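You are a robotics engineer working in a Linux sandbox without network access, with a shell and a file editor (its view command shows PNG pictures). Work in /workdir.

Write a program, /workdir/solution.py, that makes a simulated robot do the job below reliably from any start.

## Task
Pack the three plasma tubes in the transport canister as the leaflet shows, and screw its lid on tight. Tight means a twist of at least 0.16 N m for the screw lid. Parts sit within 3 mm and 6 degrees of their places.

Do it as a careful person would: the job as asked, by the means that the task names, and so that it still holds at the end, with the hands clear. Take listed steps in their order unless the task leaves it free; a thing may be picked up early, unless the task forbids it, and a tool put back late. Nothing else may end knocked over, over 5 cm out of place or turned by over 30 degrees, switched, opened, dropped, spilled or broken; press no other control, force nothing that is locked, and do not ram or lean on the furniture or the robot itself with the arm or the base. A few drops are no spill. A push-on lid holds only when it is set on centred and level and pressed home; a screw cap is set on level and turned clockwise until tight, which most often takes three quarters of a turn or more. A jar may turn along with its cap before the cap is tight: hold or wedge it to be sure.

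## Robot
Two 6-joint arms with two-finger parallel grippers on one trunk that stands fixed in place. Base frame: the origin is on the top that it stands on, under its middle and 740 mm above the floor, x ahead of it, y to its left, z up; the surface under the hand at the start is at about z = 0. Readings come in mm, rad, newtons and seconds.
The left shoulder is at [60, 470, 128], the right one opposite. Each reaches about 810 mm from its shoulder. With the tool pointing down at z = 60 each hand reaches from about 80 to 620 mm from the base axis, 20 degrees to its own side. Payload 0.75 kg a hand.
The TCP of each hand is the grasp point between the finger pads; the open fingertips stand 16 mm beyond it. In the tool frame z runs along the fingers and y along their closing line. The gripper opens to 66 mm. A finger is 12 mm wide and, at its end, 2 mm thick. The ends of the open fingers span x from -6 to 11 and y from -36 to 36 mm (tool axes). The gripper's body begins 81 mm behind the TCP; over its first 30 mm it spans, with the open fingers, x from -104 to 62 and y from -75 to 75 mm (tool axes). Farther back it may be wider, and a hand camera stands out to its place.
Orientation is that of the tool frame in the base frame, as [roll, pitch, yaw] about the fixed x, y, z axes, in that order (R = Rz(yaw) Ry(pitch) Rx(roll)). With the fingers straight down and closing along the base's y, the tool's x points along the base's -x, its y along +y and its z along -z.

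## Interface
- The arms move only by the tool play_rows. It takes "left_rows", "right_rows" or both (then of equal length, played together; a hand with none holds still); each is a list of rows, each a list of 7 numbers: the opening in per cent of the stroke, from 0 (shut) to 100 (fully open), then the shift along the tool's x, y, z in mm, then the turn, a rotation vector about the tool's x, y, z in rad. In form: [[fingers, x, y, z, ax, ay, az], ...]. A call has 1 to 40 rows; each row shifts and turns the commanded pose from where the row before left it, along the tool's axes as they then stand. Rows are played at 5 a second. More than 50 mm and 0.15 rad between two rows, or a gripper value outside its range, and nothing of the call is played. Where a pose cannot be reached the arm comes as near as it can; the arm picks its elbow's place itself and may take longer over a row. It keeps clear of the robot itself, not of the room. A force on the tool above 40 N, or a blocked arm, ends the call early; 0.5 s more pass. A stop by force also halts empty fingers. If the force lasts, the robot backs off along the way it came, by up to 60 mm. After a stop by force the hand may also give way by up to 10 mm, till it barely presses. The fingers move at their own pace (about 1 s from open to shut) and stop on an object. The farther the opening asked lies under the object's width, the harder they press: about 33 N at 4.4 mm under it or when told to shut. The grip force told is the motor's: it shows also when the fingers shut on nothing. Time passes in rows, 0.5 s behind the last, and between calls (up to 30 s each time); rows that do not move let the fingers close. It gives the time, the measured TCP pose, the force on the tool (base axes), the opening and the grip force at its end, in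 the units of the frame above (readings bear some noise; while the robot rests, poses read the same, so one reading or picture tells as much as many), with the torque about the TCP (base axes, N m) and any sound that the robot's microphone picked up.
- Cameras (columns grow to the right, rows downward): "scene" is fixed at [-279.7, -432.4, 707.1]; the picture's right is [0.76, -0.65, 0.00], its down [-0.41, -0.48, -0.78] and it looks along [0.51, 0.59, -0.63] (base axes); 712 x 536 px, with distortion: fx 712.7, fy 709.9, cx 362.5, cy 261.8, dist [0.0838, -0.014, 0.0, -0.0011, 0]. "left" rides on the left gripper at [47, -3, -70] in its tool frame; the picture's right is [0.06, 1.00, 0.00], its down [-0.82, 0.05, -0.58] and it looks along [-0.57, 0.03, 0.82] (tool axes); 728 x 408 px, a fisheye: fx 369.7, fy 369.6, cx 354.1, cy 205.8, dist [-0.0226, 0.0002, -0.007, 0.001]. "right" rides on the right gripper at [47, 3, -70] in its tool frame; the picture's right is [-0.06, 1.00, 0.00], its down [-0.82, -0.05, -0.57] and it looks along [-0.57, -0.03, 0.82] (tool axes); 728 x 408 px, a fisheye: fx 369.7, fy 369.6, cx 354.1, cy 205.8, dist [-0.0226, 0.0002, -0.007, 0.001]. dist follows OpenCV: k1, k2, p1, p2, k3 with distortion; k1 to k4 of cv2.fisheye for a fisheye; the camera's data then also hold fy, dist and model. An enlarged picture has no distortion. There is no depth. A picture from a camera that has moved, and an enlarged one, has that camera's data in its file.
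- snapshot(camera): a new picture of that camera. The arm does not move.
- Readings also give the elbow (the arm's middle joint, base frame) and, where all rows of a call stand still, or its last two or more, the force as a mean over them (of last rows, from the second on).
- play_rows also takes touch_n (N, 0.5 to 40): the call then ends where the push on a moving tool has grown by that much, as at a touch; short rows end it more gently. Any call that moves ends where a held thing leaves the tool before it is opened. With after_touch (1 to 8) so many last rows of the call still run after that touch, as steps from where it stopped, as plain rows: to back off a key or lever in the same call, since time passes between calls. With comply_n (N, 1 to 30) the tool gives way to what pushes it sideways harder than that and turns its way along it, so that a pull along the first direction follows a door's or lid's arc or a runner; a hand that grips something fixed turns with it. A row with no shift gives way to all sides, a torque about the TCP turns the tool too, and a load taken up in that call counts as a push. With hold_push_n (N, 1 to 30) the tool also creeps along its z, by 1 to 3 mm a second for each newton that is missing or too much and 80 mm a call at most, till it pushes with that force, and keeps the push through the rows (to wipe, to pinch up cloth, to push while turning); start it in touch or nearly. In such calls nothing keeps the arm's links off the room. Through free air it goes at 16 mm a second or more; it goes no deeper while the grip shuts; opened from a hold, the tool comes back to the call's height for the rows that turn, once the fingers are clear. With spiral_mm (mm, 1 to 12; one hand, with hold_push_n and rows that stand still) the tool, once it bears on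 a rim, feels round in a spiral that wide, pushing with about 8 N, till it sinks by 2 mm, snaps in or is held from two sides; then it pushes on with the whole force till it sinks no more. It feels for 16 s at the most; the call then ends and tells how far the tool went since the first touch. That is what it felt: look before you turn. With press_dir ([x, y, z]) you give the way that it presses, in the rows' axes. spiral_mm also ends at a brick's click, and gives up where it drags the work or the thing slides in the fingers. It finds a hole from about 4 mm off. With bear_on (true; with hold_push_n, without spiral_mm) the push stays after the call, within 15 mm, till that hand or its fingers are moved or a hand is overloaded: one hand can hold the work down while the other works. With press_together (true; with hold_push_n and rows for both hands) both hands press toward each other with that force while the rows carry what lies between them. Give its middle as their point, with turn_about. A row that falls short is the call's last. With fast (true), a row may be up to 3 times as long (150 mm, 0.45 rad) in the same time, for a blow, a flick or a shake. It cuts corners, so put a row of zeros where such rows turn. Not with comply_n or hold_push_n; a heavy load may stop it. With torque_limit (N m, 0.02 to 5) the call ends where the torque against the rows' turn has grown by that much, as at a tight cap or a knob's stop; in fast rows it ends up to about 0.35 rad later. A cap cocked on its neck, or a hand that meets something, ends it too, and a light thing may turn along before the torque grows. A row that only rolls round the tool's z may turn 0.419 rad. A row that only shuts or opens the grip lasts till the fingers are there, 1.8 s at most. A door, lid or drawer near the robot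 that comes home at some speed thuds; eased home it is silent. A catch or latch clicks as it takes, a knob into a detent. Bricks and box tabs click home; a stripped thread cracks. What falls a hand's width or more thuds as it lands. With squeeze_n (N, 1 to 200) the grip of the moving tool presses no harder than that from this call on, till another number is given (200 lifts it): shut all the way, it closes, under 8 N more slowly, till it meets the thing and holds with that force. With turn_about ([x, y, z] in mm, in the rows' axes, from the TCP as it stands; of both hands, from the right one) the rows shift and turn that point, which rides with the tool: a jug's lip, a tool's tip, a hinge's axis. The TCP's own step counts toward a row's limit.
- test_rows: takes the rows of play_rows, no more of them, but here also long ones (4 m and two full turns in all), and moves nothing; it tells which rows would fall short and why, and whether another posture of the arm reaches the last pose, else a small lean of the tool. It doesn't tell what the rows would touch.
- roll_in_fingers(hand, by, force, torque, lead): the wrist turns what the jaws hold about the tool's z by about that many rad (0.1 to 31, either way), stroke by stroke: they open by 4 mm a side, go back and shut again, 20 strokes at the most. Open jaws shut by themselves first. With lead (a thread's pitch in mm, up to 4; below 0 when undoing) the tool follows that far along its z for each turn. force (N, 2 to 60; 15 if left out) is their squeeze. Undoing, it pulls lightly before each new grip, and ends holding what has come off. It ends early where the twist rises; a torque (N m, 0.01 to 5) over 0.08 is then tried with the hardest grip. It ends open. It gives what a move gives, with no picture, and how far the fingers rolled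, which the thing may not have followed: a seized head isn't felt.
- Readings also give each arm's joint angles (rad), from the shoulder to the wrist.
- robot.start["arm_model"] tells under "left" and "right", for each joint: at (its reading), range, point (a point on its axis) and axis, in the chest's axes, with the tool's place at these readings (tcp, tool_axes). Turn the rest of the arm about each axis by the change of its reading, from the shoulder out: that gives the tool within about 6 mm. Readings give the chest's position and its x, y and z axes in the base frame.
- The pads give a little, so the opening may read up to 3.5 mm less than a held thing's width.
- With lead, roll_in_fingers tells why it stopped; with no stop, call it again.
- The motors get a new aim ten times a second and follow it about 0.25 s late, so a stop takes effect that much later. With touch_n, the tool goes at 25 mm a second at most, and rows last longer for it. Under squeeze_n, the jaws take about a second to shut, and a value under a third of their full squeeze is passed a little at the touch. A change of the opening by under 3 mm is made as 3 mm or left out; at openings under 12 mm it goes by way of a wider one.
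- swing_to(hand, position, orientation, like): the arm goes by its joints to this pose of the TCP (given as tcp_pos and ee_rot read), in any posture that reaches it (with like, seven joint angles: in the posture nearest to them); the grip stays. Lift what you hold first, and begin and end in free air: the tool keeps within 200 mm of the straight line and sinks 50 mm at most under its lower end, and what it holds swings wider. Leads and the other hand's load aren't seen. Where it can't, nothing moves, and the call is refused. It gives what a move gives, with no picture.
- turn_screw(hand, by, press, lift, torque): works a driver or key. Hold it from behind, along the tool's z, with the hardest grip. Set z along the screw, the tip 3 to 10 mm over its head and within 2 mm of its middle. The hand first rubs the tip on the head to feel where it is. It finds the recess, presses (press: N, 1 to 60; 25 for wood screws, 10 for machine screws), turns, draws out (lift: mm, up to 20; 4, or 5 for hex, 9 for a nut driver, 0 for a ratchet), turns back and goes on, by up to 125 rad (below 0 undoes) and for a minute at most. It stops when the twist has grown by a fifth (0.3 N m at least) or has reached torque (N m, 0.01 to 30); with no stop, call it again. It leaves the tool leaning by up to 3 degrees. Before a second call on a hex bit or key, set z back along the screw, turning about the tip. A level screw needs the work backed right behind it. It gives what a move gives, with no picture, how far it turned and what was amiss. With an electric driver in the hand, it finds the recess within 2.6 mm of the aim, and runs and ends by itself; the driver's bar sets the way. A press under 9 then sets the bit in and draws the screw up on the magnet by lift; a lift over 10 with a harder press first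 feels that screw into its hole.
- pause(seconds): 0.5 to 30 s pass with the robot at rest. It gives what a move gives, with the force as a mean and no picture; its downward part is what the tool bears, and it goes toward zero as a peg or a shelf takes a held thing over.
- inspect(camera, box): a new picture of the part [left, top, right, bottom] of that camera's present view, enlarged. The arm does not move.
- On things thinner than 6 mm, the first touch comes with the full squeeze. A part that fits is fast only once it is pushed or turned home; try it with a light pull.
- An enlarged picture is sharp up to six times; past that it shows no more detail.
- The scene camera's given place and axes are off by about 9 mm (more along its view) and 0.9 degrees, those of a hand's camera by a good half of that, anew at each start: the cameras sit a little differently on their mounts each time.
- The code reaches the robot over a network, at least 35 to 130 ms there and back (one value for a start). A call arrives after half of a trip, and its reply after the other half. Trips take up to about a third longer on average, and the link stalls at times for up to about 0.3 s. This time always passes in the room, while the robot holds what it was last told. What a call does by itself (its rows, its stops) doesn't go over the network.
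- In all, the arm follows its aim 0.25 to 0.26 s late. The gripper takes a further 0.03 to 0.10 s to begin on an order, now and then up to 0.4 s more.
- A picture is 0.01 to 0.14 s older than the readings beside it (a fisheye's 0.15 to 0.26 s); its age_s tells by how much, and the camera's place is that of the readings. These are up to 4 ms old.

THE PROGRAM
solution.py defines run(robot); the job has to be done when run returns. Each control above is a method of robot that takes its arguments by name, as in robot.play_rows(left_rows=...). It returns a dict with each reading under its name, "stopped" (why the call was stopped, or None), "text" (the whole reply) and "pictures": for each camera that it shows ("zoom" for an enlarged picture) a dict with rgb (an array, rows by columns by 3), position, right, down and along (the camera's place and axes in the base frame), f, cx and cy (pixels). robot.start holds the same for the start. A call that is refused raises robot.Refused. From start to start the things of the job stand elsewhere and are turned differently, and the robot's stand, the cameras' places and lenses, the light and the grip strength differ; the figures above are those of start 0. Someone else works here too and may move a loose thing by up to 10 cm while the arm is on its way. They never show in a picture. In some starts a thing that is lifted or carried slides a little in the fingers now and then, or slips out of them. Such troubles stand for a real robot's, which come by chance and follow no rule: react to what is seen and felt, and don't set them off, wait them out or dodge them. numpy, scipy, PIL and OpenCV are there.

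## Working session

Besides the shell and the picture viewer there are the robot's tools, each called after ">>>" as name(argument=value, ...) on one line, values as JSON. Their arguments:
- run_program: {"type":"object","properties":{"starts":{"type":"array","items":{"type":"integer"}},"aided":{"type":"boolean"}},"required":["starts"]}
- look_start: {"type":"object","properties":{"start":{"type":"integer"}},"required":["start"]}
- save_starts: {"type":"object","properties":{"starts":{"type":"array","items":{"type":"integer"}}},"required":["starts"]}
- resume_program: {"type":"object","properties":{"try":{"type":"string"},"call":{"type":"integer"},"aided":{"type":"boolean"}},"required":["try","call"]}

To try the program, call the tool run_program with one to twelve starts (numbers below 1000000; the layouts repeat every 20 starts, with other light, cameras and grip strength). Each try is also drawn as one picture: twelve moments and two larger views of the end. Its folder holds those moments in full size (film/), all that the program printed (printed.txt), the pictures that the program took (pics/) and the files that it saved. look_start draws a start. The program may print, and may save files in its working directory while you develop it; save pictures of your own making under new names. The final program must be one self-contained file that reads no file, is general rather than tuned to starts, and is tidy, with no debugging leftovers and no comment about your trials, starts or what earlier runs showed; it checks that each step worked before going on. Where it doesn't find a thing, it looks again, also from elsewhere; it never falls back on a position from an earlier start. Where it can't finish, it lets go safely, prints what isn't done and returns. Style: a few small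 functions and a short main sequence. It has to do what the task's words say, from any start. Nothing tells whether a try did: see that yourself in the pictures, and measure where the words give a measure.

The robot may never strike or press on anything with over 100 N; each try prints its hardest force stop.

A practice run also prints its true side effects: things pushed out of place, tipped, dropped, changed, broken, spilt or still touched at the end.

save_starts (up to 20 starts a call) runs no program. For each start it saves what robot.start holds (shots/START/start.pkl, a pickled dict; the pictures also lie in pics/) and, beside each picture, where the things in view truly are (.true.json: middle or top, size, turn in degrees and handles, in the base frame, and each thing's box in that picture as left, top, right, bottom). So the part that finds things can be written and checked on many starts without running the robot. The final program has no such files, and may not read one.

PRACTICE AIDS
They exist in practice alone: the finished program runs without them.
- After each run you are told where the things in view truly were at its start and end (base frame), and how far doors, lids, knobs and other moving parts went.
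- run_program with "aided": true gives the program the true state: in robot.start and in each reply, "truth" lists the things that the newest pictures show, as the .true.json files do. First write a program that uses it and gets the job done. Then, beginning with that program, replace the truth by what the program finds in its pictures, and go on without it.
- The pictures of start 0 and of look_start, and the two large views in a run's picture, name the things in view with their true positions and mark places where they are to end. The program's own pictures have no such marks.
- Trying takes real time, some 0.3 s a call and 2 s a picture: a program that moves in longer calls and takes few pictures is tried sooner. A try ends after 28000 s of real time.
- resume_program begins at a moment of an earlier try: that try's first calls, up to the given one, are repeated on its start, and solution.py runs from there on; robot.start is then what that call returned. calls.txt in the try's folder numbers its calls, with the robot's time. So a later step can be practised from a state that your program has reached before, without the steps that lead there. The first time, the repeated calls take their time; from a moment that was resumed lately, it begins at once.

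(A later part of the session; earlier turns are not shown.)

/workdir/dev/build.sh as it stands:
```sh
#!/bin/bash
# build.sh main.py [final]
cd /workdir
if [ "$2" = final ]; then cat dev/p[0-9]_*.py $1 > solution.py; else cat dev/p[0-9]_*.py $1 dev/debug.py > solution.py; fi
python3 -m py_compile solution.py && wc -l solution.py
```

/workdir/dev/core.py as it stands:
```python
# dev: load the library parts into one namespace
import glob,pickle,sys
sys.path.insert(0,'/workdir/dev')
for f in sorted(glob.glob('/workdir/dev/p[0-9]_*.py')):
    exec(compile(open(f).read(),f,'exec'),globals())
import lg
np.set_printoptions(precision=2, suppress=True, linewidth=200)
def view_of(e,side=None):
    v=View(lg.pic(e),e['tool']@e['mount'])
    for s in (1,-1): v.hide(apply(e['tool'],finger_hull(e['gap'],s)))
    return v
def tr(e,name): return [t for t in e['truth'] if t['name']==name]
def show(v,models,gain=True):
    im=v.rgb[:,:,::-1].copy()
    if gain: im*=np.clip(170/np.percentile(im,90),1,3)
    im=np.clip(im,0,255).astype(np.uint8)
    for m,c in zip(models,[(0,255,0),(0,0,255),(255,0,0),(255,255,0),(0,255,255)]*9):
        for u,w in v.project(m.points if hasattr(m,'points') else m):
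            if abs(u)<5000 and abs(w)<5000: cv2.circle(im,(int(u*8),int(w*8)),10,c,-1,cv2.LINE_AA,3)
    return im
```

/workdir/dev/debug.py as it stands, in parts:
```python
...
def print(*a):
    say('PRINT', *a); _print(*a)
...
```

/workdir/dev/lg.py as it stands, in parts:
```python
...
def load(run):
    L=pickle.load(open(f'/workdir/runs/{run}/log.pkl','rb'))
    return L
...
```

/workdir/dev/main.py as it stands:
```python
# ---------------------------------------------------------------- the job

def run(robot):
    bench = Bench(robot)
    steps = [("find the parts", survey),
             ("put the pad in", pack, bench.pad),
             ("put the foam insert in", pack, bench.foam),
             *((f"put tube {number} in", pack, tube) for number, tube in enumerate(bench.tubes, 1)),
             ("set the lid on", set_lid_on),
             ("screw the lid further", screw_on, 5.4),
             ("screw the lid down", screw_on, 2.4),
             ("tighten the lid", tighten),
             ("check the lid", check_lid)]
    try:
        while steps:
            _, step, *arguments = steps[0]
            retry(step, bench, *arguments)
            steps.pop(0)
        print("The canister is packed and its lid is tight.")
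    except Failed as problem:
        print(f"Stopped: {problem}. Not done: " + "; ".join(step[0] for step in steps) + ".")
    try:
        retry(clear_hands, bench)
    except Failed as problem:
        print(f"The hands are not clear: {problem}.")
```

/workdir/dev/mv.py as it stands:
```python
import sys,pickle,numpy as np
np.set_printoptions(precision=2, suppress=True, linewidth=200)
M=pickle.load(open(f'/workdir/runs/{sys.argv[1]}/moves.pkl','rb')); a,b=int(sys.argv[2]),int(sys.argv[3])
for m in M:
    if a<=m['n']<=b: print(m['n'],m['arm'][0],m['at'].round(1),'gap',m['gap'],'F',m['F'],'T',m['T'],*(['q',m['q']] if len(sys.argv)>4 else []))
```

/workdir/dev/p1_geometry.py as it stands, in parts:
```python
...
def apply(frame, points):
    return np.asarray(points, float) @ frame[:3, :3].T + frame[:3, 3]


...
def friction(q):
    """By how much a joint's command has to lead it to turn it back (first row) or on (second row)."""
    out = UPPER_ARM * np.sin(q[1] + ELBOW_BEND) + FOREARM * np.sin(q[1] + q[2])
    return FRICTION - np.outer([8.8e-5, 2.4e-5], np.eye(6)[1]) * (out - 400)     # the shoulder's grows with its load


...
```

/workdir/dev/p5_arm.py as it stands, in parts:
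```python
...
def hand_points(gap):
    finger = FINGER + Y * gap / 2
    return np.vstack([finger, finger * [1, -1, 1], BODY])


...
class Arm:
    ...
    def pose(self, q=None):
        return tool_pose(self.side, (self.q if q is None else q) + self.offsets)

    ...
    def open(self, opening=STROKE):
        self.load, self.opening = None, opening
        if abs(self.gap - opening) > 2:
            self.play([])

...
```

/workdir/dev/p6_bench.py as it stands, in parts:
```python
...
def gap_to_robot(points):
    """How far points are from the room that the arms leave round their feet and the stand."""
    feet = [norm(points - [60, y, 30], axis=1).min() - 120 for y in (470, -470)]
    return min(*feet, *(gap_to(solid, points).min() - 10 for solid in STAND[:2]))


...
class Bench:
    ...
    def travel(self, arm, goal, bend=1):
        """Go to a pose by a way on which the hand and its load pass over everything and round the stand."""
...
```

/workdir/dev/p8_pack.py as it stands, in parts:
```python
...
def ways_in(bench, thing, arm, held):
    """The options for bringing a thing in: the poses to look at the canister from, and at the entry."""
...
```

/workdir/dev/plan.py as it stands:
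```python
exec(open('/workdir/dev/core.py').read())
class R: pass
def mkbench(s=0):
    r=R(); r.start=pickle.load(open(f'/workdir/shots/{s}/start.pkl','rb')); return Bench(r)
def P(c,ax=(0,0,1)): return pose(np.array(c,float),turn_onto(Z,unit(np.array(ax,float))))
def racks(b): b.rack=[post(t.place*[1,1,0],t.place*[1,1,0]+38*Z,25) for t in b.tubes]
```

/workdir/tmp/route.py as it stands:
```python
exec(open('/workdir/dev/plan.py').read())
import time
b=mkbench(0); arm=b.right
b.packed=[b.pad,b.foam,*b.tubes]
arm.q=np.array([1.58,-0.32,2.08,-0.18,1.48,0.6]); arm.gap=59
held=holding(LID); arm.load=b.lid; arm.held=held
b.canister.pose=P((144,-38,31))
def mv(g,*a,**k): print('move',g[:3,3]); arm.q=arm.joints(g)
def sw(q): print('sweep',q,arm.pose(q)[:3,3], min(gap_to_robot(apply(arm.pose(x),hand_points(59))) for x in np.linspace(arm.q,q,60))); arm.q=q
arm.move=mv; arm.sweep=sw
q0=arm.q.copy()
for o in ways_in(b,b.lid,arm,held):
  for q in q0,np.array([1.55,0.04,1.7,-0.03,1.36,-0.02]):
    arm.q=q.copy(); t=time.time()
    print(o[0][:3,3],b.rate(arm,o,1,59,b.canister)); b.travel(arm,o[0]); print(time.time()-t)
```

```bash
cd /workdir && cat >> tmp/route.py <<'E'
print()
qa,qb=q0,np.array([1.57,0.56,0.91,0,1.67,-2.41])
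print([round(gap_to_robot(apply(arm.pose(qa+(qb-qa)*t),hand_points(59)))) for t in np.linspace(0,1,27)])
for o in ways_in(b,b.lid,arm,held):
    arm.q=qa+(qb-qa)*17/26; b.travel(arm,o[0])
E
python3 tmp/route.py | tail -12; python3 tmp/feas.py | tail -9 | cut -c1-220
```

```text
sweep [ 1.4   0.04  1.7  -0.03  1.36 -0.02] [ 129.61 -100.9   175.41] 51.53579791074823
sweep [ 1.42  0.56  0.91  0.    1.67 -2.41] [135.3   32.72 180.  ] 59.413667803336764
sweep [ 1.57  0.56  0.91  0.    1.67 -2.41] [ 59.33  38.33 180.  ] 13.393803531418435
0.19466161727905273

[128, 126, 122, 119, 112, 98, 84, 71, 59, 48, 38, 29, 22, 17, 13, 10, 7, 3, 0, -3, -5, -4, -2, 1, 5, 9, 15]
sweep [ 1.42  0.26  1.31 -0.06  1.6  -1.37] [134.96 -49.61 204.13] 3.1164323414705564
sweep [ 0.98  0.12  1.58  0.    1.44 -2.85] [ 279.93 -143.53  180.  ] 62.823094697314104
sweep [ 1.13  0.12  1.58  0.    1.44 -2.85] [ 228.67 -114.33  180.  ] 140.0
sweep [ 1.42  0.26  1.31 -0.06  1.6  -1.37] [134.96 -49.61 204.13] 3.1164323414705564
sweep [ 1.42  0.56  0.91  0.    1.67 -2.41] [135.3   32.72 180.  ] 59.88812371282424
sweep [ 1.57  0.56  0.91  0.    1.67 -2.41] [ 59.33  38.33 180.  ] 13.393803531418435
(105, -40) True [0.2 0.1 0.1 0.2 0.2 0.3 0.2 0.2 0.1 0.1 0.1 0.1 0.2] [[1.1, inf], [inf, inf]] [0.1 0.2 0.1]
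(105, 40) True [0.2 0.2 0.2 0.2 0.2 0.3 0.3 0.2 0.1 0.1 0.1 0.1 0.2] [[0.8, inf], [3.2, 0.5]] [0.2 0.1 0.1]
(200, 0) True [0.1 0.1 0.1 0.1 0.2 0.3 0.3 0.2 0.1 0.1 0.1 0.1 0.1] [[0.9, inf], [0.7, inf]] [0.1 0.2 0.1]
(180, 30) True [0.1 0.1 0.1 0.1 0.2 0.3 0.3 0.2 0.1 0.1 0.1 0.1 0.1] [[0.9, inf], [0.8, 0.8]] [0.1 0.2 0.1]
(180, -30) True [0.1 0.1 0.1 0.1 0.2 0.3 0.3 0.2 0.1 0.1 0.1 0.1 0.1] [[1.0, 0.8], [0.8, inf]] [0.1 0.3 0.1]
(130, -50) True [0.2 0.1 0.1 0.1 0.2 0.3 0.2 0.2 0.1 0.1 0.1 0.1 0.2] [[1.0, 1.0], [inf, inf]] [0.1 0.2 0.1]
(215, 5) True [0.1 0.1 0.1 0.1 0.2 0.3 0.4 0.2 0.1 0.1 0.1 0.1 0.1] [[1.0, inf], [0.7, inf]] [0.1 0.3 0.1]
(102, 0) True [3.4 0.2 0.2 0.2 0.2 0.3 0.2 0.2 0.1 0.1 0.1 0.1 3. ] [[1.1, inf], [inf, 1.3]] [0.2 0.1 0.1]
(140, 48) True [0.1 0.2 0.2 0.1 0.2 0.3 0.3 0.2 0.1 0.1 0.1 0.1 0.1] [[0.8, inf], [0.8, 0.5]] [0.1 0.1 0.1]
```

```bash
cd /workdir && dev/build.sh dev/main.py
```

```text
1674 solution.py
```

>>> run_program(starts=[67,85,86,89,90,91,92,95,97,99,80,87], aided=true)

```text
start 67: the program ran to its end; ended at 734 s after 382 calls; force stops 0; side effects: none; picture: runs/038_start67/film.png
truly, at the start (base frame, mm): transport canister middle [150.0, -119.0, 31.0], turned -106.0 degrees; absorbent pad middle [67.0, 121.0, 18.0], turned 168.0 degrees; foam insert middle [248.0, 203.0, 25.0], turned -126.0 degrees; plasma tube middle [108.0, 73.0, 51.0], turned -93.0 degrees; plasma tube middle [148.0, 72.0, 51.0], turned -93.0 degrees; plasma tube middle [188.0, 70.0, 51.0], turned -93.0 degrees; screw lid middle [94.0, -245.0, 35.0], turned 95.0 degrees; canister leaflet middle [413.0, -137.0, 133.0], turned -104.0 degrees; tube board middle [144.0, 112.0, 19.0], turned -93.0 degrees; lid board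 middle [161.0, -302.0, 7.0], turned -96.0 degrees
truly, at the end (base frame, mm): transport canister middle [140.0, -42.0, 31.0], turned -158.0 degrees; foam insert middle [139.0, -42.0, 45.0], turned -159.0 degrees; plasma tube middle [135.0, -31.0, 61.0], turned -12.0 degrees; plasma tube middle [132.0, -52.0, 61.0], turned -142.0 degrees; screw lid middle [140.0, -42.0, 80.0], turned -132.0 degrees; lid board middle [161.0, -302.0, 7.0], turned -96.0 degrees; canister leaflet middle [413.0, -137.0, 133.0], turned -104.0 degrees; tube board middle [145.0, 112.0, 19.0], turned -93.0 degrees
the tube caught on the way in; trying again
the tube caught on the way in; trying again
The canister is packed and its lid is tight.

start 85: the program ran to its end; ended at 701 s after 340 calls; force stops 0; side effects: none; picture: runs/038_start85/film.png
truly, at the start (base frame, mm): transport canister middle [112.0, -29.0, 31.0], turned -83.0 degrees; absorbent pad middle [55.0, 135.0, 15.0], turned 136.0 degrees; foam insert middle [173.0, 279.0, 25.0], turned 34.0 degrees; plasma tube middle [112.0, 108.0, 51.0], turned -96.0 degrees; plasma tube middle [151.0, 104.0, 51.0], turned -96.0 degrees; plasma tube middle [191.0, 100.0, 51.0], turned -96.0 degrees; screw lid middle [78.0, -293.0, 37.0], turned -110.0 degrees; canister leaflet middle [380.0, 60.0, 133.0], turned -91.0 degrees; tube board middle [151.0, 144.0, 19.0], turned -96.0 degrees; lid board middle [29.0, -246.0, 7.0], turned -81.0 degrees
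truly, at the end (base frame, mm): transport canister middle [112.0, -25.0, 31.0], turned -133.0 degrees; foam insert middle [113.0, -25.0, 45.0], turned -4.0 degrees; plasma tube middle [124.0, -20.0, 61.0], turned -150.0 degrees; plasma tube middle [103.0, -18.0, 61.0], turned -163.0 degrees; screw lid middle [112.0, -25.0, 80.0], turned -39.0 degrees; lid board middle [29.0, -246.0, 7.0], turned -81.0 degrees; tube board middle [151.0, 145.0, 19.0], turned -96.0 degrees; canister leaflet middle [380.0, 60.0, 133.0], turned -91.0 degrees
The canister is packed and its lid is tight.

start 86: the program ran to its end; ended at 712 s after 352 calls; force stops 0; side effects: none; picture: runs/038_start86/film.png
truly, at the start (base frame, mm): transport canister middle [126.0, -59.0, 31.0], turned -69.0 degrees; absorbent pad middle [21.0, 148.0, 18.0], turned -151.0 degrees; foam insert middle [176.0, 287.0, 30.0], turned -25.0 degrees; plasma tube middle [75.0, 129.0, 51.0], turned -76.0 degrees; plasma tube middle [114.0, 138.0, 51.0], turned -76.0 degrees; plasma tube middle [153.0, 148.0, 51.0], turned -76.0 degrees; screw lid middle [93.0, -288.0, 37.0], turned 121.0 degrees; canister leaflet middle [390.0, -60.0, 133.0], turned -102.0 degrees; tube board middle [100.0, 176.0, 19.0], turned -76.0 degrees; lid board middle [146.0, -245.0, 7.0], turned -94.0 degrees
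truly, at the end (base frame, mm): transport canister middle [119.0, -39.0, 31.0], turned -122.0 degrees; foam insert middle [119.0, -39.0, 45.0], turned -86.0 degrees; plasma tube middle [126.0, -48.0, 61.0], turned -131.0 degrees; plasma tube middle [125.0, -27.0, 61.0], turned -143.0 degrees; screw lid middle [119.0, -39.0, 80.0], turned 178.0 degrees; lid board middle [146.0, -245.0, 7.0], turned -94.0 degrees; tube board middle [100.0, 176.0, 19.0], turned -76.0 degrees; canister leaflet middle [390.0, -60.0, 133.0], turned -102.0 degrees
the lid is not where it was; trying again
the lid lies differently; trying again
The canister is packed and its lid is tight.

start 89: the program ran to its end; ended at 683 s after 324 calls; force stops 0; side effects: none; picture: runs/038_start89/film.png
truly, at the start (base frame, mm): transport canister middle [193.0, -27.0, 31.0], turned -59.0 degrees; absorbent pad middle [131.0, 274.0, 16.0], turned -120.0 degrees; foam insert middle [206.0, 262.0, 32.0], turned 123.0 degrees; plasma tube middle [55.0, 168.0, 51.0], turned -104.0 degrees; plasma tube middle [94.0, 159.0, 51.0], turned -104.0 degrees; plasma tube middle [133.0, 149.0, 51.0], turned -104.0 degrees; screw lid middle [97.0, -212.0, 35.0], turned 167.0 degrees; canister leaflet middle [411.0, 51.0, 133.0], turned -80.0 degrees; lid board middle [180.0, -197.0, 7.0], turned -118.0 degrees; tube board middle [99.0, 199.0, 19.0], turned -104.0 degrees
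truly, at the end (base frame, mm): transport canister middle [191.0, -32.0, 31.0], turned -113.0 degrees; absorbent pad middle [192.0, -32.0, 12.0], turned 137.0 degrees; foam insert middle [192.0, -31.0, 45.0], turned 17.0 degrees; screw lid middle [191.0, -32.0, 80.0], turned -86.0 degrees; lid board middle [180.0, -197.0, 7.0], turned -118.0 degrees; tube board middle [99.0, 199.0, 19.0], turned -104.0 degrees; canister leaflet middle [411.0, 51.0, 133.0], turned -80.0 degrees
The canister is packed and its lid is tight.

start 90: the program ran to its end; ended at 685 s after 340 calls; force stops 0; side effects: none; picture: runs/038_start90/film.png
truly, at the start (base frame, mm): transport canister middle [184.0, 6.0, 31.0], turned -82.0 degrees; absorbent pad middle [77.0, 278.0, 18.0], turned 103.0 degrees; foam insert middle [258.0, 293.0, 25.0], turned 90.0 degrees; plasma tube middle [113.0, 170.0, 51.0], turned -90.0 degrees; plasma tube middle [153.0, 170.0, 51.0], turned -90.0 degrees; plasma tube middle [193.0, 170.0, 51.0], turned -90.0 degrees; screw lid middle [173.0, -202.0, 36.0], turned 42.0 degrees; canister leaflet middle [401.0, -25.0, 133.0], turned -96.0 degrees; lid board middle [98.0, -176.0, 7.0], turned -75.0 degrees; tube board middle [148.0, 210.0, 19.0], turned -90.0 degrees
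truly, at the end (base frame, mm): transport canister middle [179.0, 0.0, 31.0], turned -136.0 degrees; absorbent pad middle [178.0, 0.0, 12.0], turned 80.0 degrees; foam insert middle [179.0, 0.0, 45.0], turned 47.0 degrees; plasma tube middle [188.0, -9.0, 61.0], turned -130.0 degrees; plasma tube middle [183.0, 11.0, 61.0], turned -143.0 degrees; plasma tube middle [168.0, -4.0, 61.0], turned -162.0 degrees; screw lid middle [179.0, 0.0, 80.0], turned 170.0 degrees; tube board middle [148.0, 210.0, 19.0], turned -90.0 degrees; lid board middle [98.0, -176.0, 7.0], turned -75.0 degrees; canister leaflet middle [401.0, -25.0, 133.0], turned -96.0 degrees
The canister is packed and its lid is tight.

start 91: the program ran to its end; ended at 745 s after 376 calls; force stops 0; side effects: none; picture: runs/038_start91/film.png
truly, at the start (base frame, mm): transport canister middle [88.0, 46.0, 31.0], turned -89.0 degrees; absorbent pad middle [3.0, 279.0, 18.0], turned -17.0 degrees; foam insert middle [189.0, 349.0, 30.0], turned 161.0 degrees; plasma tube middle [50.0, 220.0, 51.0], turned -90.0 degrees; plasma tube middle [90.0, 220.0, 51.0], turned -90.0 degrees; plasma tube middle [130.0, 220.0, 51.0], turned -90.0 degrees; screw lid middle [66.0, -110.0, 41.0], turned 85.0 degrees; tube board middle [85.0, 260.0, 19.0], turned -90.0 degrees; canister leaflet middle [355.0, -45.0, 133.0], turned -84.0 degrees
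truly, at the end (base frame, mm): transport canister middle [108.0, 33.0, 31.0], turned -142.0 degrees; foam insert middle [108.0, 33.0, 45.0], turned 49.0 degrees; plasma tube middle [97.0, 29.0, 61.0], turned -160.0 degrees; plasma tube middle [117.0, 25.0, 61.0], turned -136.0 degrees; screw lid middle [108.0, 33.0, 80.0], turned 176.0 degrees; tube board middle [85.0, 259.0, 19.0], turned -90.0 degrees; lid board middle [33.0, -140.0, 7.0], turned -90.0 degrees; canister leaflet middle [355.0, -45.0, 133.0], turned -84.0 degrees
The canister is packed and its lid is tight.

start 92: the program ran to its end; ended at 789 s after 393 calls; force stops 0; side effects: none; picture: runs/038_start92/film.png
truly, at the start (base frame, mm): transport canister middle [202.0, -77.0, 31.0], turned -88.0 degrees; absorbent pad middle [63.0, 179.0, 18.0], turned -175.0 degrees; foam insert middle [255.0, 224.0, 25.0], turned -41.0 degrees; plasma tube middle [110.0, 120.0, 51.0], turned -91.0 degrees; plasma tube middle [150.0, 120.0, 51.0], turned -91.0 degrees; plasma tube middle [190.0, 119.0, 51.0], turned -91.0 degrees; screw lid middle [174.0, -187.0, 42.0], turned 59.0 degrees; canister leaflet middle [447.0, -103.0, 133.0], turned -85.0 degrees; lid board middle [190.0, -220.0, 7.0], turned -105.0 degrees; tube board middle [145.0, 160.0, 19.0], turned -91.0 degrees
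truly, at the end (base frame, mm): transport canister middle [181.0, -28.0, 31.0], turned -139.0 degrees; foam insert middle [181.0, -29.0, 45.0], turned -98.0 degrees; plasma tube middle [189.0, -19.0, 61.0], turned -143.0 degrees; plasma tube middle [170.0, -27.0, 61.0], turned -158.0 degrees; screw lid middle [181.0, -28.0, 80.0], turned -173.0 degrees; lid board middle [197.0, -225.0, 7.0], turned -113.0 degrees; tube board middle [146.0, 160.0, 19.0], turned -91.0 degrees; canister leaflet middle [447.0, -103.0, 133.0], turned -85.0 degrees
the right hand does not get to its place; trying again
The canister is packed and its lid is tight.

start 95: the program ran to its end; ended at 742 s after 353 calls; force stops 0; side effects: none; picture: runs/038_start95/film.png
truly, at the start (base frame, mm): transport canister middle [143.0, -28.0, 31.0], turned -81.0 degrees; absorbent pad middle [67.0, 139.0, 15.0], turned 108.0 degrees; foam insert middle [229.0, 290.0, 32.0], turned 111.0 degrees; plasma tube middle [128.0, 165.0, 51.0], turned -92.0 degrees; plasma tube middle [168.0, 164.0, 51.0], turned -92.0 degrees; plasma tube middle [208.0, 162.0, 51.0], turned -92.0 degrees; screw lid middle [247.0, -176.0, 30.0], turned 94.0 degrees; canister leaflet middle [438.0, -18.0, 133.0], turned -80.0 degrees; tube board middle [164.0, 204.0, 19.0], turned -92.0 degrees; lid board middle [151.0, -171.0, 7.0], turned -88.0 degrees
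truly, at the end (base frame, mm): transport canister middle [135.0, -28.0, 31.0], turned -135.0 degrees; foam insert middle [135.0, -28.0, 45.0], turned -75.0 degrees; plasma tube middle [139.0, -17.0, 61.0], turned -147.0 degrees; plasma tube middle [124.0, -31.0, 61.0], turned -177.0 degrees; screw lid middle [135.0, -28.0, 80.0], turned 92.0 degrees; tube board middle [164.0, 204.0, 19.0], turned -92.0 degrees; lid board middle [151.0, -171.0, 7.0], turned -88.0 degrees
The canister is packed and its lid is tight.

start 97: the program ran to its end; ended at 769 s after 372 calls; force stops 0; side effects: none; picture: runs/038_start97/film.png
truly, at the start (base frame, mm): transport canister middle [207.0, -105.0, 31.0], turned -64.0 degrees; absorbent pad middle [120.0, 122.0, 18.0], turned -80.0 degrees; foam insert middle [212.0, 204.0, 30.0], turned -32.0 degrees; plasma tube middle [132.0, 53.0, 51.0], turned -80.0 degrees; plasma tube middle [172.0, 60.0, 51.0], turned -80.0 degrees; plasma tube middle [211.0, 67.0, 51.0], turned -80.0 degrees; screw lid middle [100.0, -273.0, 37.0], turned 74.0 degrees; canister leaflet middle [387.0, -147.0, 133.0], turned -87.0 degrees; tube board middle [160.0, 99.0, 19.0], turned -80.0 degrees; lid board middle [176.0, -276.0, 7.0], turned -104.0 degrees
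truly, at the end (base frame, mm): transport canister middle [197.0, -29.0, 31.0], turned -119.0 degrees; absorbent pad middle [198.0, -29.0, 12.0], turned -151.0 degrees; foam insert middle [198.0, -29.0, 45.0], turned 131.0 degrees; plasma tube middle [200.0, -40.0, 61.0], turned -136.0 degrees; plasma tube middle [207.0, -20.0, 61.0], turned -135.0 degrees; plasma tube middle [186.0, -25.0, 61.0], turned -142.0 degrees; screw lid middle [197.0, -29.0, 80.0], turned 167.0 degrees; lid board middle [176.0, -276.0, 7.0], turned -104.0 degrees; canister leaflet middle [387.0, -147.0, 133.0], turned -87.0 degrees; tube board middle [160.0, 99.0, 19.0], turned -80.0 degrees
the canister is not where it was; trying again
The canister is packed and its lid is tight.

start 99: the program ran to its end; ended at 690 s after 330 calls; force stops 0; side effects: none; picture: runs/038_start99/film.png
truly, at the start (base frame, mm): transport canister middle [134.0, 26.0, 31.0], turned -62.0 degrees; absorbent pad middle [7.0, 259.0, 16.0], turned 173.0 degrees; foam insert middle [200.0, 306.0, 25.0], turned 158.0 degrees; plasma tube middle [103.0, 170.0, 51.0], turned -90.0 degrees; plasma tube middle [143.0, 170.0, 51.0], turned -90.0 degrees; screw lid middle [49.0, -191.0, 35.0], turned -135.0 degrees; canister leaflet middle [370.0, 83.0, 133.0], turned -95.0 degrees; tube board middle [98.0, 210.0, 19.0], turned -90.0 degrees
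truly, at the end (base frame, mm): transport canister middle [130.0, 26.0, 31.0], turned -113.0 degrees; foam insert middle [130.0, 25.0, 45.0], turned 74.0 degrees; plasma tube middle [141.0, 22.0, 61.0], turned -141.0 degrees; plasma tube middle [127.0, 37.0, 61.0], turned -140.0 degrees; screw lid middle [130.0, 26.0, 80.0], turned -58.0 degrees; tube board middle [98.0, 210.0, 19.0], turned -90.0 degrees; lid board middle [127.0, -142.0, 7.0], turned -98.0 degrees; canister leaflet middle [370.0, 83.0, 133.0], turned -95.0 degrees
The canister is packed and its lid is tight.

start 80: the program ran to its end; ended at 780 s after 366 calls; force stops 0; side effects: none; picture: runs/038_start80/film.png
truly, at the start (base frame, mm): transport canister middle [179.0, 17.0, 31.0], turned -112.0 degrees; absorbent pad middle [112.0, 249.0, 18.0], turned -91.0 degrees; foam insert middle [262.0, 267.0, 25.0], turned 132.0 degrees; plasma tube middle [110.0, 179.0, 51.0], turned -91.0 degrees; plasma tube middle [150.0, 178.0, 51.0], turned -91.0 degrees; plasma tube middle [190.0, 177.0, 51.0], turned -91.0 degrees; screw lid middle [245.0, -232.0, 30.0], turned 177.0 degrees; canister leaflet middle [429.0, -20.0, 133.0], turned -111.0 degrees; tube board middle [146.0, 218.0, 19.0], turned -91.0 degrees; lid board middle [142.0, -187.0, 7.0], turned -99.0 degrees
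truly, at the end (base frame, mm): transport canister middle [174.0, 16.0, 31.0], turned -165.0 degrees; foam insert middle [173.0, 16.0, 45.0], turned 61.0 degrees; plasma tube middle [173.0, 28.0, 61.0], turned -157.0 degrees; screw lid middle [174.0, 16.0, 80.0], turned 24.0 degrees; tube board middle [146.0, 218.0, 19.0], turned -91.0 degrees; lid board middle [142.0, -187.0, 7.0], turned -99.0 degrees
The canister is packed and its lid is tight.

start 87: the program ran to its end; ended at 702 s after 357 calls; force stops 0; side effects: none; picture: runs/038_start87/film.png
truly, at the start (base frame, mm): transport canister middle [150.0, -119.0, 31.0], turned -106.0 degrees; absorbent pad middle [67.0, 121.0, 18.0], turned 168.0 degrees; foam insert middle [247.0, 203.0, 25.0], turned -126.0 degrees; plasma tube middle [108.0, 73.0, 51.0], turned -92.0 degrees; plasma tube middle [148.0, 72.0, 51.0], turned -92.0 degrees; plasma tube middle [188.0, 70.0, 51.0], turned -92.0 degrees; screw lid middle [94.0, -244.0, 35.0], turned 95.0 degrees; canister leaflet middle [413.0, -137.0, 133.0], turned -104.0 degrees; tube board middle [144.0, 112.0, 19.0], turned -92.0 degrees; lid board middle [161.0, -302.0, 7.0], turned -96.0 degrees
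truly, at the end (base frame, mm): transport canister middle [142.0, -38.0, 31.0], turned -159.0 degrees; foam insert middle [142.0, -38.0, 45.0], turned -168.0 degrees; plasma tube middle [133.0, -46.0, 61.0], turned -127.0 degrees; screw lid middle [142.0, -38.0, 80.0], turned -132.0 degrees; lid board middle [161.0, -302.0, 7.0], turned -96.0 degrees; canister leaflet middle [413.0, -137.0, 133.0], turned -104.0 degrees; tube board middle [145.0, 112.0, 19.0], turned -93.0 degrees
The canister is packed and its lid is tight.
```

```bash
cd /workdir; for d in runs/038_*; do echo $d $(grep -h excess $d/say.txt | sed -E 's/.*excess (pad|foam insert|tube) ([-0-9.None]+).*/\2/' | tr '\n' ' ') '|' $(grep -h twist $d/say.txt | sed -E 's/.*twist ([-0-9.]+).*/\1/'); done; grep -n -B8 -A3 "caught" runs/038_start67/say.txt | cut -c1-200; grep -n -B4 -A6 "does not get" runs/038_start92/say.txt | cut -c1-200
```

```text
runs/038_start67 -2.00 -0.28 -0.53 -0.84 -1.54 | 0.43
runs/038_start80 -2.00 -0.35 -0.51 -1.05 -1.82 | 0.52
runs/038_start85 -4.00 0.40 -2.41 -2.18 -0.90 | 0.37
runs/038_start86 -6.00 -1.67 -2.69 -1.78 -1.76 | 0.56
runs/038_start87 -3.00 0.57 -0.84 -1.27 -1.92 | 0.51
runs/038_start89 -3.00 -1.24 -0.57 -1.44 -1.73 | 0.43
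runs/038_start90 -5.00 -0.33 -1.17 -1.72 -1.12 | 0.43
runs/038_start91 -4.00 -0.26 -0.63 -1.80 -1.44 | 0.47
runs/038_start92 -5.00 -0.32 -1.03 -2.84 -2.21 | 0.48
runs/038_start95 -6.00 -0.71 -0.99 -1.69 -0.98 | 0.37
runs/038_start97 -6.00 0.41 -1.26 -1.39 -2.12 | 0.54
runs/038_start99 -3.00 0.16 -1.36 -0.44 -2.09 | 0.38
65-[185 p46 t351]   excess tube -0.53 T[151.0, -30.0, 61.0] t0 y-96.0
66-[185 p46 t351] STEP tube pack
67-[188 p47 t359]   see tube [149.9  72.4  51.7] ax[-0.01  0.    1.  ] 0.95 1.00  T[148.0, 72.0, 51.0] t0 y-93.0
68-[194 p47 t370]   gripped left tube gap 14.60 cost 0.24 bend 1 off [ 0.28 -1.27 -1.25] q [ 1.35  0.24  1.71  0.02  1.2  -1.78]
69-[199 p48 t378]   load [ 3.1 -0.7 41.8] ax[ 0.01  0.03 -1.  ] 0.70 0.70 gap 14.60
70-[200 p49 t378]   see canister [143.3 -37.7  31.4] ax[0.   0.01 1.  ] 0.88 0.51  T[142.0, -39.0, 31.0] t0 y-107.0
71-[201 p50 t378]   holes 40.00
72-[210 p50 t394]   hover [ 1.07  0.35 36.77]
73:[213 p50 t399] PRINT the tube caught on the way in; trying again
74-[216 p51 t405]   load [ 3.1 -0.5 41.9] ax[ 0.01  0.02 -1.  ] 0.72 0.72 gap 14.60
75-[217 p52 t405]   see canister [142.7 -37.1  30. ] ax[-0.01  0.01  1.  ] 0.90 0.61  T[142.0, -39.0, 31.0] t0 y-107.0
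76-[218 p53 t405]   holes 40.00
77-[225 p53 t417]   hover [-0.02  0.44 36.39]
78:[228 p53 t422] PRINT the tube caught on the way in; trying again
79-[231 p54 t428]   load [ 2.1 -0.3 41.9] ax[ 0.04  0.01 -1.  ] 0.80 0.69 gap 14.60
80-[232 p55 t428]   see canister [141.2 -38.1  32.2] ax[0. 0. 1.] 0.97 0.46  T[142.0, -39.0, 31.0] t0 y-106.0
81-[233 p56 t428]   holes 44.00
103-[314 p72 t642]   gripped right lid gap 58.60 cost 0.43 bend 1 off [ 0.82  0.8  -3.4 ] q [ 1.32  0.39  1.46 -0.    1.26 -1.17]
104-[318 p72 t653] STEP tighten
105-[318 p72 t653]   tightening right 1.06 1 0.21 -0.30
106-[322 p73 t662]   see lid [182.3 -32.5  79.8] ax[ 0.   -0.01  1.  ] 0.98 1.00  T[181.0, -31.0, 80.0] t0 y-156.0
107:[330 p73 t674] PRINT the right hand does not get to its place; trying again
108-[330 p73 t674]   tightening right 1.10 1 0.23 -0.45
109-[334 p74 t681]   see lid [181.9 -32.5  79.9] ax[ 0. -0.  1.] 0.98 1.00  T[181.0, -31.0, 80.0] t0 y-156.0
110-[347 p75 t705]   see lid [184.1 -27.3  79.8] ax[-0.  0.  1.] 0.97 1.00  T[181.0, -29.0, 80.0] t0 y-156.0
111-[353 p75 t715]   gripped left lid gap 58.60 cost 0.23 bend 1 off [-0.19  0.44 -3.05] q [ 1.32  0.59  1.1   0.03  1.47 -0.93]
112-[381 p75 t760]   twist 0.48 [-0.03, 0.05, 0.21, 0.22, 0.24, 0.23, 0.3, 0.27, 0.28, 0.31, 0.31, 0.33, 0.33, 0.32, -0.01, -0.03, 0.2, 0.35, 0.36, 0.35, 0.32, 0.53, -0.01]
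113-[388 p75 t777] STEP check_lid
```

```bash
cd /workdir && python3 dev/mv.py 038_start67 201 247; python3 dev/mv.py 038_start92 321 345 q; sed -n 81,86p runs/038_start67/say.txt
```

```text
202 l [130.  -36.  210.4] gap 14.6 F [-2.4, 19.6, -7.7] T [-0.37, -0.08, -0.02]
203 l [129.5 -34.7 166. ] gap 14.6 F [3.0, -20.8, 3.6] T [0.38, -0.03, 0.04]
204 l [128.8 -34.2 156.9] gap 14.6 F [2.7, -19.9, 4.2] T [0.35, 0.02, 0.0]
205 l [128.5 -33.9 156.8] gap 14.6 F [3.1, -18.2, 2.9] T [0.21, -0.04, -0.04]
206 l [127.6 -32.9 156.9] gap 14.6 F [2.9, -14.1, 1.1] T [0.11, -0.07, -0.02]
207 l [128.1 -34.2 157.6] gap 14.6 F [-0.9, 3.6, 2.6] T [0.38, -0.04, -0.03]
208 l [128.7 -33.6 154.7] gap 14.6 F [-0.3, 1.8, 1.4] T [-0.16, -0.02, 0.05]
209 l [130.5 -32.1 155.6] gap 14.6 F [-0.2, 0.6, -6.3] T [-0.37, -0.08, -0.03]
210 l [129.6 -32.8 156.4] gap 14.6 F [1.2, -2.8, -4.2] T [0.02, -0.02, -0.02]
211 l [128.2 -33.6 151.4] gap 14.6 F [3.2, -18.5, 2.2] T [0.32, 0.07, -0.04]
212 l [128.2 -34.  145.9] gap 14.6 F [3.0, -17.4, 2.6] T [0.37, 0.04, -0.04]
213 l [132.3 -32.8 167.4] gap 14.6 F [-2.2, 17.9, -5.8] T [-0.38, 0.03, 0.03]
214 l [132.7 -34.5 209.5] gap 14.6 F [-3.0, 20.2, -8.5] T [-0.34, 0.01, 0.01]
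215 l [ 76.4  -1.8 212. ] gap 14.6 F [1.3, -15.1, 5.3] T [0.35, 0.11, -0.04]
219 l [130.2 -34.  208.5] gap 14.6 F [-2.7, 20.0, -9.0] T [-0.34, -0.16, 0.04]
220 l [128.1 -34.1 165.3] gap 14.6 F [3.4, -20.6, 4.4] T [0.39, 0.06, -0.01]
221 l [130.5 -32.7 148.7] gap 14.6 F [-0.2, -8.3, 3.6] T [0.31, -0.06, 0.02]
222 l [129.3 -33.4 152.3] gap 14.6 F [-2.3, 16.3, -5.8] T [-0.36, -0.12, 0.03]
223 l [128.6 -34.3 153.5] gap 14.6 F [-1.9, 17.6, -5.9] T [-0.37, 0.05, -0.02]
224 l [128.7 -34.5 153.5] gap 14.6 F [-1.9, 9.7, -1.5] T [-0.08, -0.09, -0.04]
225 l [129.4 -35.4 154.6] gap 14.6 F [-3.3, 17.6, -4.7] T [-0.3, -0.13, 0.04]
226 l [130.2 -36.2 146.3] gap 14.6 F [-0.4, -2.7, 5.6] T [0.38, -0.03, 0.02]
227 l [129.4 -36.9 144.8] gap 14.6 F [2.3, -15.8, 1.6] T [0.35, 0.14, -0.02]
228 l [129.2 -37.  171.3] gap 14.6 F [-0.1, 2.3, -7.0] T [-0.33, -0.14, -0.02]
229 l [129.5 -38.7 210.6] gap 14.6 F [-1.7, 10.5, -4.4] T [-0.17, -0.1, 0.01]
230 l [172.    5.7 213.4] gap 14.6 F [5.8, -20.4, 6.7] T [0.36, 0.11, -0.04]
234 l [131.8 -40.  212. ] gap 14.6 F [-3.1, 23.0, -10.6] T [-0.32, -0.08, -0.02]
235 l [132.  -37.8 168.8] gap 14.6 F [3.4, -23.5, 5.8] T [0.36, 0.06, 0.0]
236 l [133.3 -38.3 158.2] gap 14.6 F [2.7, -22.2, 4.5] T [0.37, -0.05, -0.02]
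237 l [132.7 -38.2 158.5] gap 14.6 F [3.5, -16.0, 0.5] T [-0.28, 0.06, 0.02]
238 l [131.5 -37.3 154.9] gap 14.6 F [-1.0, 11.2, -0.9] T [-0.02, 0.0, -0.04]
239 l [131.4 -37.9 158.1] gap 14.6 F [3.6, -21.4, 5.4] T [0.36, 0.07, -0.01]
240 l [131.9 -36.2 156.4] gap 14.6 F [0.1, -3.7, 5.1] T [0.16, -0.08, 0.02]
241 l [131.7 -38.1 157.5] gap 14.6 F [-2.5, 19.9, -5.9] T [-0.37, 0.02, 0.08]
242 l [130.6 -38.  152. ] gap 14.6 F [4.2, -21.7, 3.7] T [0.35, 0.0, 0.01]
243 l [131.9 -37.6 144.2] gap 14.6 F [1.6, -16.2, 1.4] T [0.29, -0.07, -0.05]
244 l [132.7 -37.5 138.3] gap 14.6 F [3.5, -19.6, 3.1] T [0.38, -0.06, -0.02]
245 l [132.1 -38.2 128.9] gap 14.6 F [-0.4, -2.5, 4.7] T [0.34, 0.17, 0.01]
246 l [132.1 -38.  121.3] gap 14.6 F [1.5, -1.9, 4.4] T [0.35, 0.12, 0.02]
247 l [132.  -37.8 120.9] gap 29.6 F [0.0, 3.2, -1.1] T [0.03, -0.04, 0.02]
321 r [153.8 -76.1  78.4] gap 65.9 F [-0.2, 2.2, 4.5] T [-0.22, 0.27, 0.16] q [ 1.58  0.04  2.45 -2.06  0.52  2.49]
323 r [161.9 -62.3  46.4] gap 65.9 F [-0.8, -6.5, 4.7] T [-0.25, 0.24, 0.11] q [ 1.55  0.18  2.42 -2.25  0.57  2.68]
324 r [162.  -63.7  44.9] gap 65.9 F [-0.5, 6.4, -4.8] T [0.24, -0.26, -0.08] q [ 1.55  0.18  2.42 -2.24  0.57  2.68]
325 r [161.4 -64.4  44.5] gap 65.9 F [1.2, 6.4, -4.5] T [0.12, -0.12, 0.0] q [ 1.55  0.18  2.42 -2.24  0.57  2.68]
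326 r [161.  -65.   43.3] gap 65.9 F [-1.4, 8.5, -5.3] T [0.21, -0.2, -0.22] q [ 1.55  0.18  2.42 -2.26  0.57  2.68]
327 r [161.2 -65.5  43.1] gap 65.9 F [0.7, 6.0, -6.5] T [0.17, -0.2, -0.05] q [ 1.55  0.18  2.43 -2.25  0.57  2.68]
328 r [161.  -65.8  43.3] gap 65.9 F [0.7, 5.9, -5.8] T [0.14, -0.17, -0.04] q [ 1.55  0.18  2.43 -2.25  0.57  2.68]
329 r [161.3 -67.1  42.4] gap 65.9 F [0.5, 5.3, -8.2] T [0.19, -0.21, -0.08] q [ 1.55  0.18  2.43 -2.24  0.56  2.68]
330 r [159.7 -67.7  41.1] gap 65.9 F [0.6, 3.2, -7.8] T [0.22, -0.27, -0.07] q [ 1.55  0.18  2.43 -2.23  0.56  2.67]
331 r [158.1 -65.2 140.2] gap 65.9 F [-2.5, 2.8, -4.3] T [-0.02, -0.18, -0.29] q [ 1.55 -0.11  2.33 -1.56  0.41  1.91]
332 r [148.3 -70.3 135.9] gap 65.9 F [1.5, -6.2, 2.6] T [0.0, 0.29, 0.22] q [ 1.67 -0.07  2.3  -1.47  0.64  2.  ]
333 r [146.7 -72.5  82.7] gap 65.9 F [0.6, 2.6, 4.2] T [-0.11, 0.28, 0.19] q [ 1.68  0.07  2.37 -1.72  0.65  2.32]
335 r [155.6 -60.1  46.6] gap 65.9 F [0.5, -7.3, 4.4] T [-0.15, 0.34, 0.13] q [ 1.64  0.22  2.35 -1.92  0.66  2.53]
336 r [154.9 -62.9  44.3] gap 65.9 F [-2.6, 8.5, -6.5] T [0.09, -0.21, -0.26] q [ 1.64  0.21  2.36 -1.91  0.65  2.52]
337 r [156.5 -63.   45.5] gap 65.9 F [0.0, 5.3, -6.5] T [-0.09, 0.22, 0.22] q [ 1.64  0.21  2.36 -1.91  0.66  2.53]
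338 r [155.3 -62.8  45.5] gap 65.9 F [-2.0, 8.4, -6.3] T [0.12, -0.24, -0.22] q [ 1.64  0.21  2.36 -1.92  0.66  2.53]
339 r [155.2 -60.3  47.9] gap 65.9 F [-1.9, -0.9, -8.2] T [0.16, -0.26, -0.09] q [ 1.64  0.21  2.35 -1.9   0.65  2.52]
340 r [155.4 -61.1  48.8] gap 65.9 F [0.8, 8.7, -4.5] T [-0.18, 0.31, 0.13] q [ 1.64  0.21  2.36 -1.92  0.66  2.52]
341 r [154.4 -62.4  47.3] gap 65.9 F [0.1, 3.1, -5.2] T [0.16, -0.25, -0.14] q [ 1.64  0.21  2.36 -1.9   0.66  2.51]
342 r [176.7 -35.5  23.5] gap 65.9 F [-2.3, -7.9, 3.9] T [0.11, -0.23, -0.22] q [ 1.56  0.34  2.26 -2.04  0.63  2.6 ]
343 r [177.4 -35.1  23.3] gap 51.8 F [-0.8, -6.9, 2.4] T [0.1, -0.2, -0.06] q [ 1.56  0.34  2.26 -2.04  0.62  2.6 ]
344 r [177.2 -35.   23.1] gap 51.8 F [0.5, -1.2, 12.8] T [-0.18, 0.14, 0.12] q [ 1.56  0.34  2.26 -2.04  0.63  2.61]
345 l [248.6  41.3 158.3] gap 65.6 F [-6.3, 15.3, -4.0] T [-0.08, -0.02, 0.05] q [ 1.14  0.39  1.26  0.03  1.51 -1.1 ]
[233 p56 t428]   holes 44.00
[241 p56 t442]   hover [-0.38 -0.52 37.15]
[246 p56 t451]   lowered [-0.05 -0.41  0.95] [1.5, -1.9, 4.4]
[251 p57 t462]   see canister [142.2 -37.7  30.2] ax[-0.    0.01  1.  ] 0.87 0.66  T[142.0, -39.0, 31.0] t0 y-106.0
[252 p58 t462]   excess tube -0.84 T[130.0, -35.0, 61.0] t0 y40.0
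[252 p58 t462] STEP tube pack
```

```bash
cd /workdir && cat > tmp/jl.py <<'E'
exec(open('/workdir/dev/core.py').read())
M=pickle.load(open(f'/workdir/runs/{sys.argv[1]}/moves.pkl','rb')); a,b=int(sys.argv[2]),int(sys.argv[3])
prev={}
for m in M:
    p=prev.get(m['arm']); prev[m['arm']]=m
    if a<=m['n']<=b and p: print(m['n'],m['at'].round(1),'daim',((m['aim']-p['aim'])*1e3).round().astype(int),'dq',((m['q']-p['q'])*1e3).round().astype(int),'lead',((m['aim']-m['q'])*1e3).round().astype(int))
    if m['n']==b: print(friction(m['q'])*1e3,m['q'])
E
python3 tmp/jl.py 038_start67 202 228;  python3 tmp/jl.py 038_start92 321 330
```

```text
202 [130.  -36.  210.4] daim [  27  233 -375  -10  112   26] dq [  28  247 -392   -7  116   31] lead [  7 -22  15  -5  -8   4]
203 [129.5 -34.7 166. ] daim [   0  -66  204    0 -174   -6] dq [   2  -33  205   -2 -171   -6] lead [  6 -56  14  -3 -10   3]
204 [128.8 -34.2 156.9] daim [  0  -2  36   0 -35   7] dq [  2  -8  44  -1 -41   1] lead [  5 -50   6  -1  -4   9]
205 [128.5 -33.9 156.8] daim [0 0 1 5 5 1] dq [0 0 1 2 1 0] lead [  5 -50   6   2   0  10]
206 [127.6 -32.9 156.9] daim [0 0 0 0 0 1] dq [ 2 -3  5  0  0  9] lead [  3 -47   1   2   0   2]
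207 [128.1 -34.2 157.6] daim [ -7  41 -11   0   0  -7] dq [-1  2 -5  1 -2 -1] lead [-3 -7 -5  2  2 -5]
208 [128.7 -33.6 154.7] daim [ 0  0 11  0  0 -1] dq [-2  4  3  1  0  0] lead [ -1 -11   3   0   2  -5]
209 [130.5 -32.1 155.6] daim [  0 -41   0   0   0  -1] dq [-4  1 -5  0 11 -9] lead [  3 -53   8   0  -9   3]
210 [129.6 -32.8 156.4] daim [ 7 -1  0 -5 -5  8] dq [ 2 -1 -1  1 -2  0] lead [  8 -53   9  -5 -12  11]
211 [128.2 -33.6 151.4] daim [  0   0  25   0 -26   1] dq [  3  -1  20   1 -23   2] lead [  6 -51  14  -6 -15   9]
212 [128.2 -34.  145.9] daim [  0   0  22   1 -24  -1] dq [  1  -1  20  -1 -23   0] lead [  5 -50  16  -4 -15   8]
213 [132.3 -32.8 167.4] daim [-10  46 -98   0  94 -11] dq [ -7   5 -80  -4  84  -7] lead [ 2 -9 -2  0 -5  4]
214 [132.7 -34.5 209.5] daim [   0   26 -190    0  163   -6] dq [  -1   33 -197    0  163   -2] lead [  3 -15   5   0  -4   0]
215 [ 76.4  -1.8 212. ] daim [ 121 -190  254  -24  -81 1173] dq [ 117 -163  260  -19  -80 1165] lead [  7 -42  -1  -5  -5   8]
219 [130.2 -34.  208.5] daim [-113  228 -322   11  131 -115] dq [-106  179 -284    4  108 -107] lead [  0   7 -39   2  18  -1]
220 [128.1 -34.1 165.3] daim [   7  -74  218    1 -179   12] dq [   4  -24  186    1 -157    7] lead [  3 -44  -7   2  -4   4]
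221 [130.5 -32.7 148.7] daim [ -7  41  34   0 -34  -7] dq [ -5  -2  59   1 -53  -3] lead [  2   0 -32   2  14   0]
222 [129.3 -33.4 152.3] daim [ 7  1 -9  0  5  0] dq [  2   1 -13   1  11  -2] lead [  6   0 -28   1   8   2]
223 [128.6 -34.3 153.5] daim [ 0  1 -1 -5  1  7] dq [  3   3 -10  -4   6   3] lead [  3  -3 -19  -1   3   6]
224 [128.7 -34.5 153.5] daim [-6  0 -2  5  0  0] dq [-1  0  1  1 -2  1] lead [ -2  -2 -22   3   6   5]
225 [129.4 -35.4 154.6] daim [ 0  0 -1  0  1 -7] dq [-1  2 -7  0  2  1] lead [ -2  -4 -16   4   4  -3]
226 [130.2 -36.2 146.3] daim [  0   0  39   0 -33   0] dq [ -3   3  23   3 -27  -3] lead [ 1 -7  1  0 -2 -1]
227 [129.4 -36.9 144.8] daim [  7 -44  23  -6 -24   8] dq [ 4  0  5 -6 -8  2] lead [  4 -50  19   0 -18   5]
228 [129.2 -37.  171.3] daim [ -6   0 -94   3  89   0] dq [ -1  -1 -87   2  83   3] lead [ -2 -49  12   1 -12   2]
[[ -2.   -46.67 -14.5   -3.7   -2.5   -3.  ]
 [  2.8   -5.14  -1.2    3.     5.6    3.6 ]] [ 1.43  0.56  0.94 -0.    1.64 -0.64]
321 [153.8 -76.1  78.4] daim [  -4  213   87 -519   73  585] dq [   0  193   82 -507   74  567] lead [ -4 -23  -2  39  -7 -47]
323 [161.9 -62.3  46.4] daim [ -27  143  -35 -209   54  220] dq [ -29  145  -32 -187   51  194] lead [ -2 -25  -6  17  -5 -21]
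324 [162.  -63.7  44.9] daim [  0 -24  17   2 -14  -3] dq [ 2  2  2 12  1 -7] lead [ -4 -50  10   6 -20 -18]
325 [161.4 -64.4  44.5] daim [ 0 -2  1  1 -1 -1] dq [ 1 -1  2  0 -1  0] lead [ -5 -50   9   7 -21 -19]
326 [161.  -65.   43.3] daim [ 0 -1  1  1 -1 -2] dq [ -3   0   4 -17  -4   9] lead [ -2 -52   6  24 -18 -29]
327 [161.2 -65.5  43.1] daim [ 0 -2  0  2 -2 -2] dq [ 1  0  0  7  0 -2] lead [ -3 -53   6  18 -19 -29]
328 [161.  -65.8  43.3] daim [ 0 -1  0  2 -1 -2] dq [ 0 -2  2 -3 -1  1] lead [ -3 -53   5  23 -19 -32]
329 [161.3 -67.1  42.4] daim [ 0 -2  0  2 -1 -2] dq [ 0 -1  1 10 -4 -7] lead [ -2 -54   4  14 -17 -26]
330 [159.7 -67.7  41.1] daim [ 5 -2  0  1 -1 -2] dq [  3   0   0  10  -6 -10] lead [  0 -55   3   5 -11 -18]
[[ -2.   -25.12 -14.5   -3.7   -2.5   -3.  ]
 [  2.8    0.74  -1.2    3.     5.6    3.6 ]] [ 1.55  0.18  2.43 -2.23  0.56  2.67]
```

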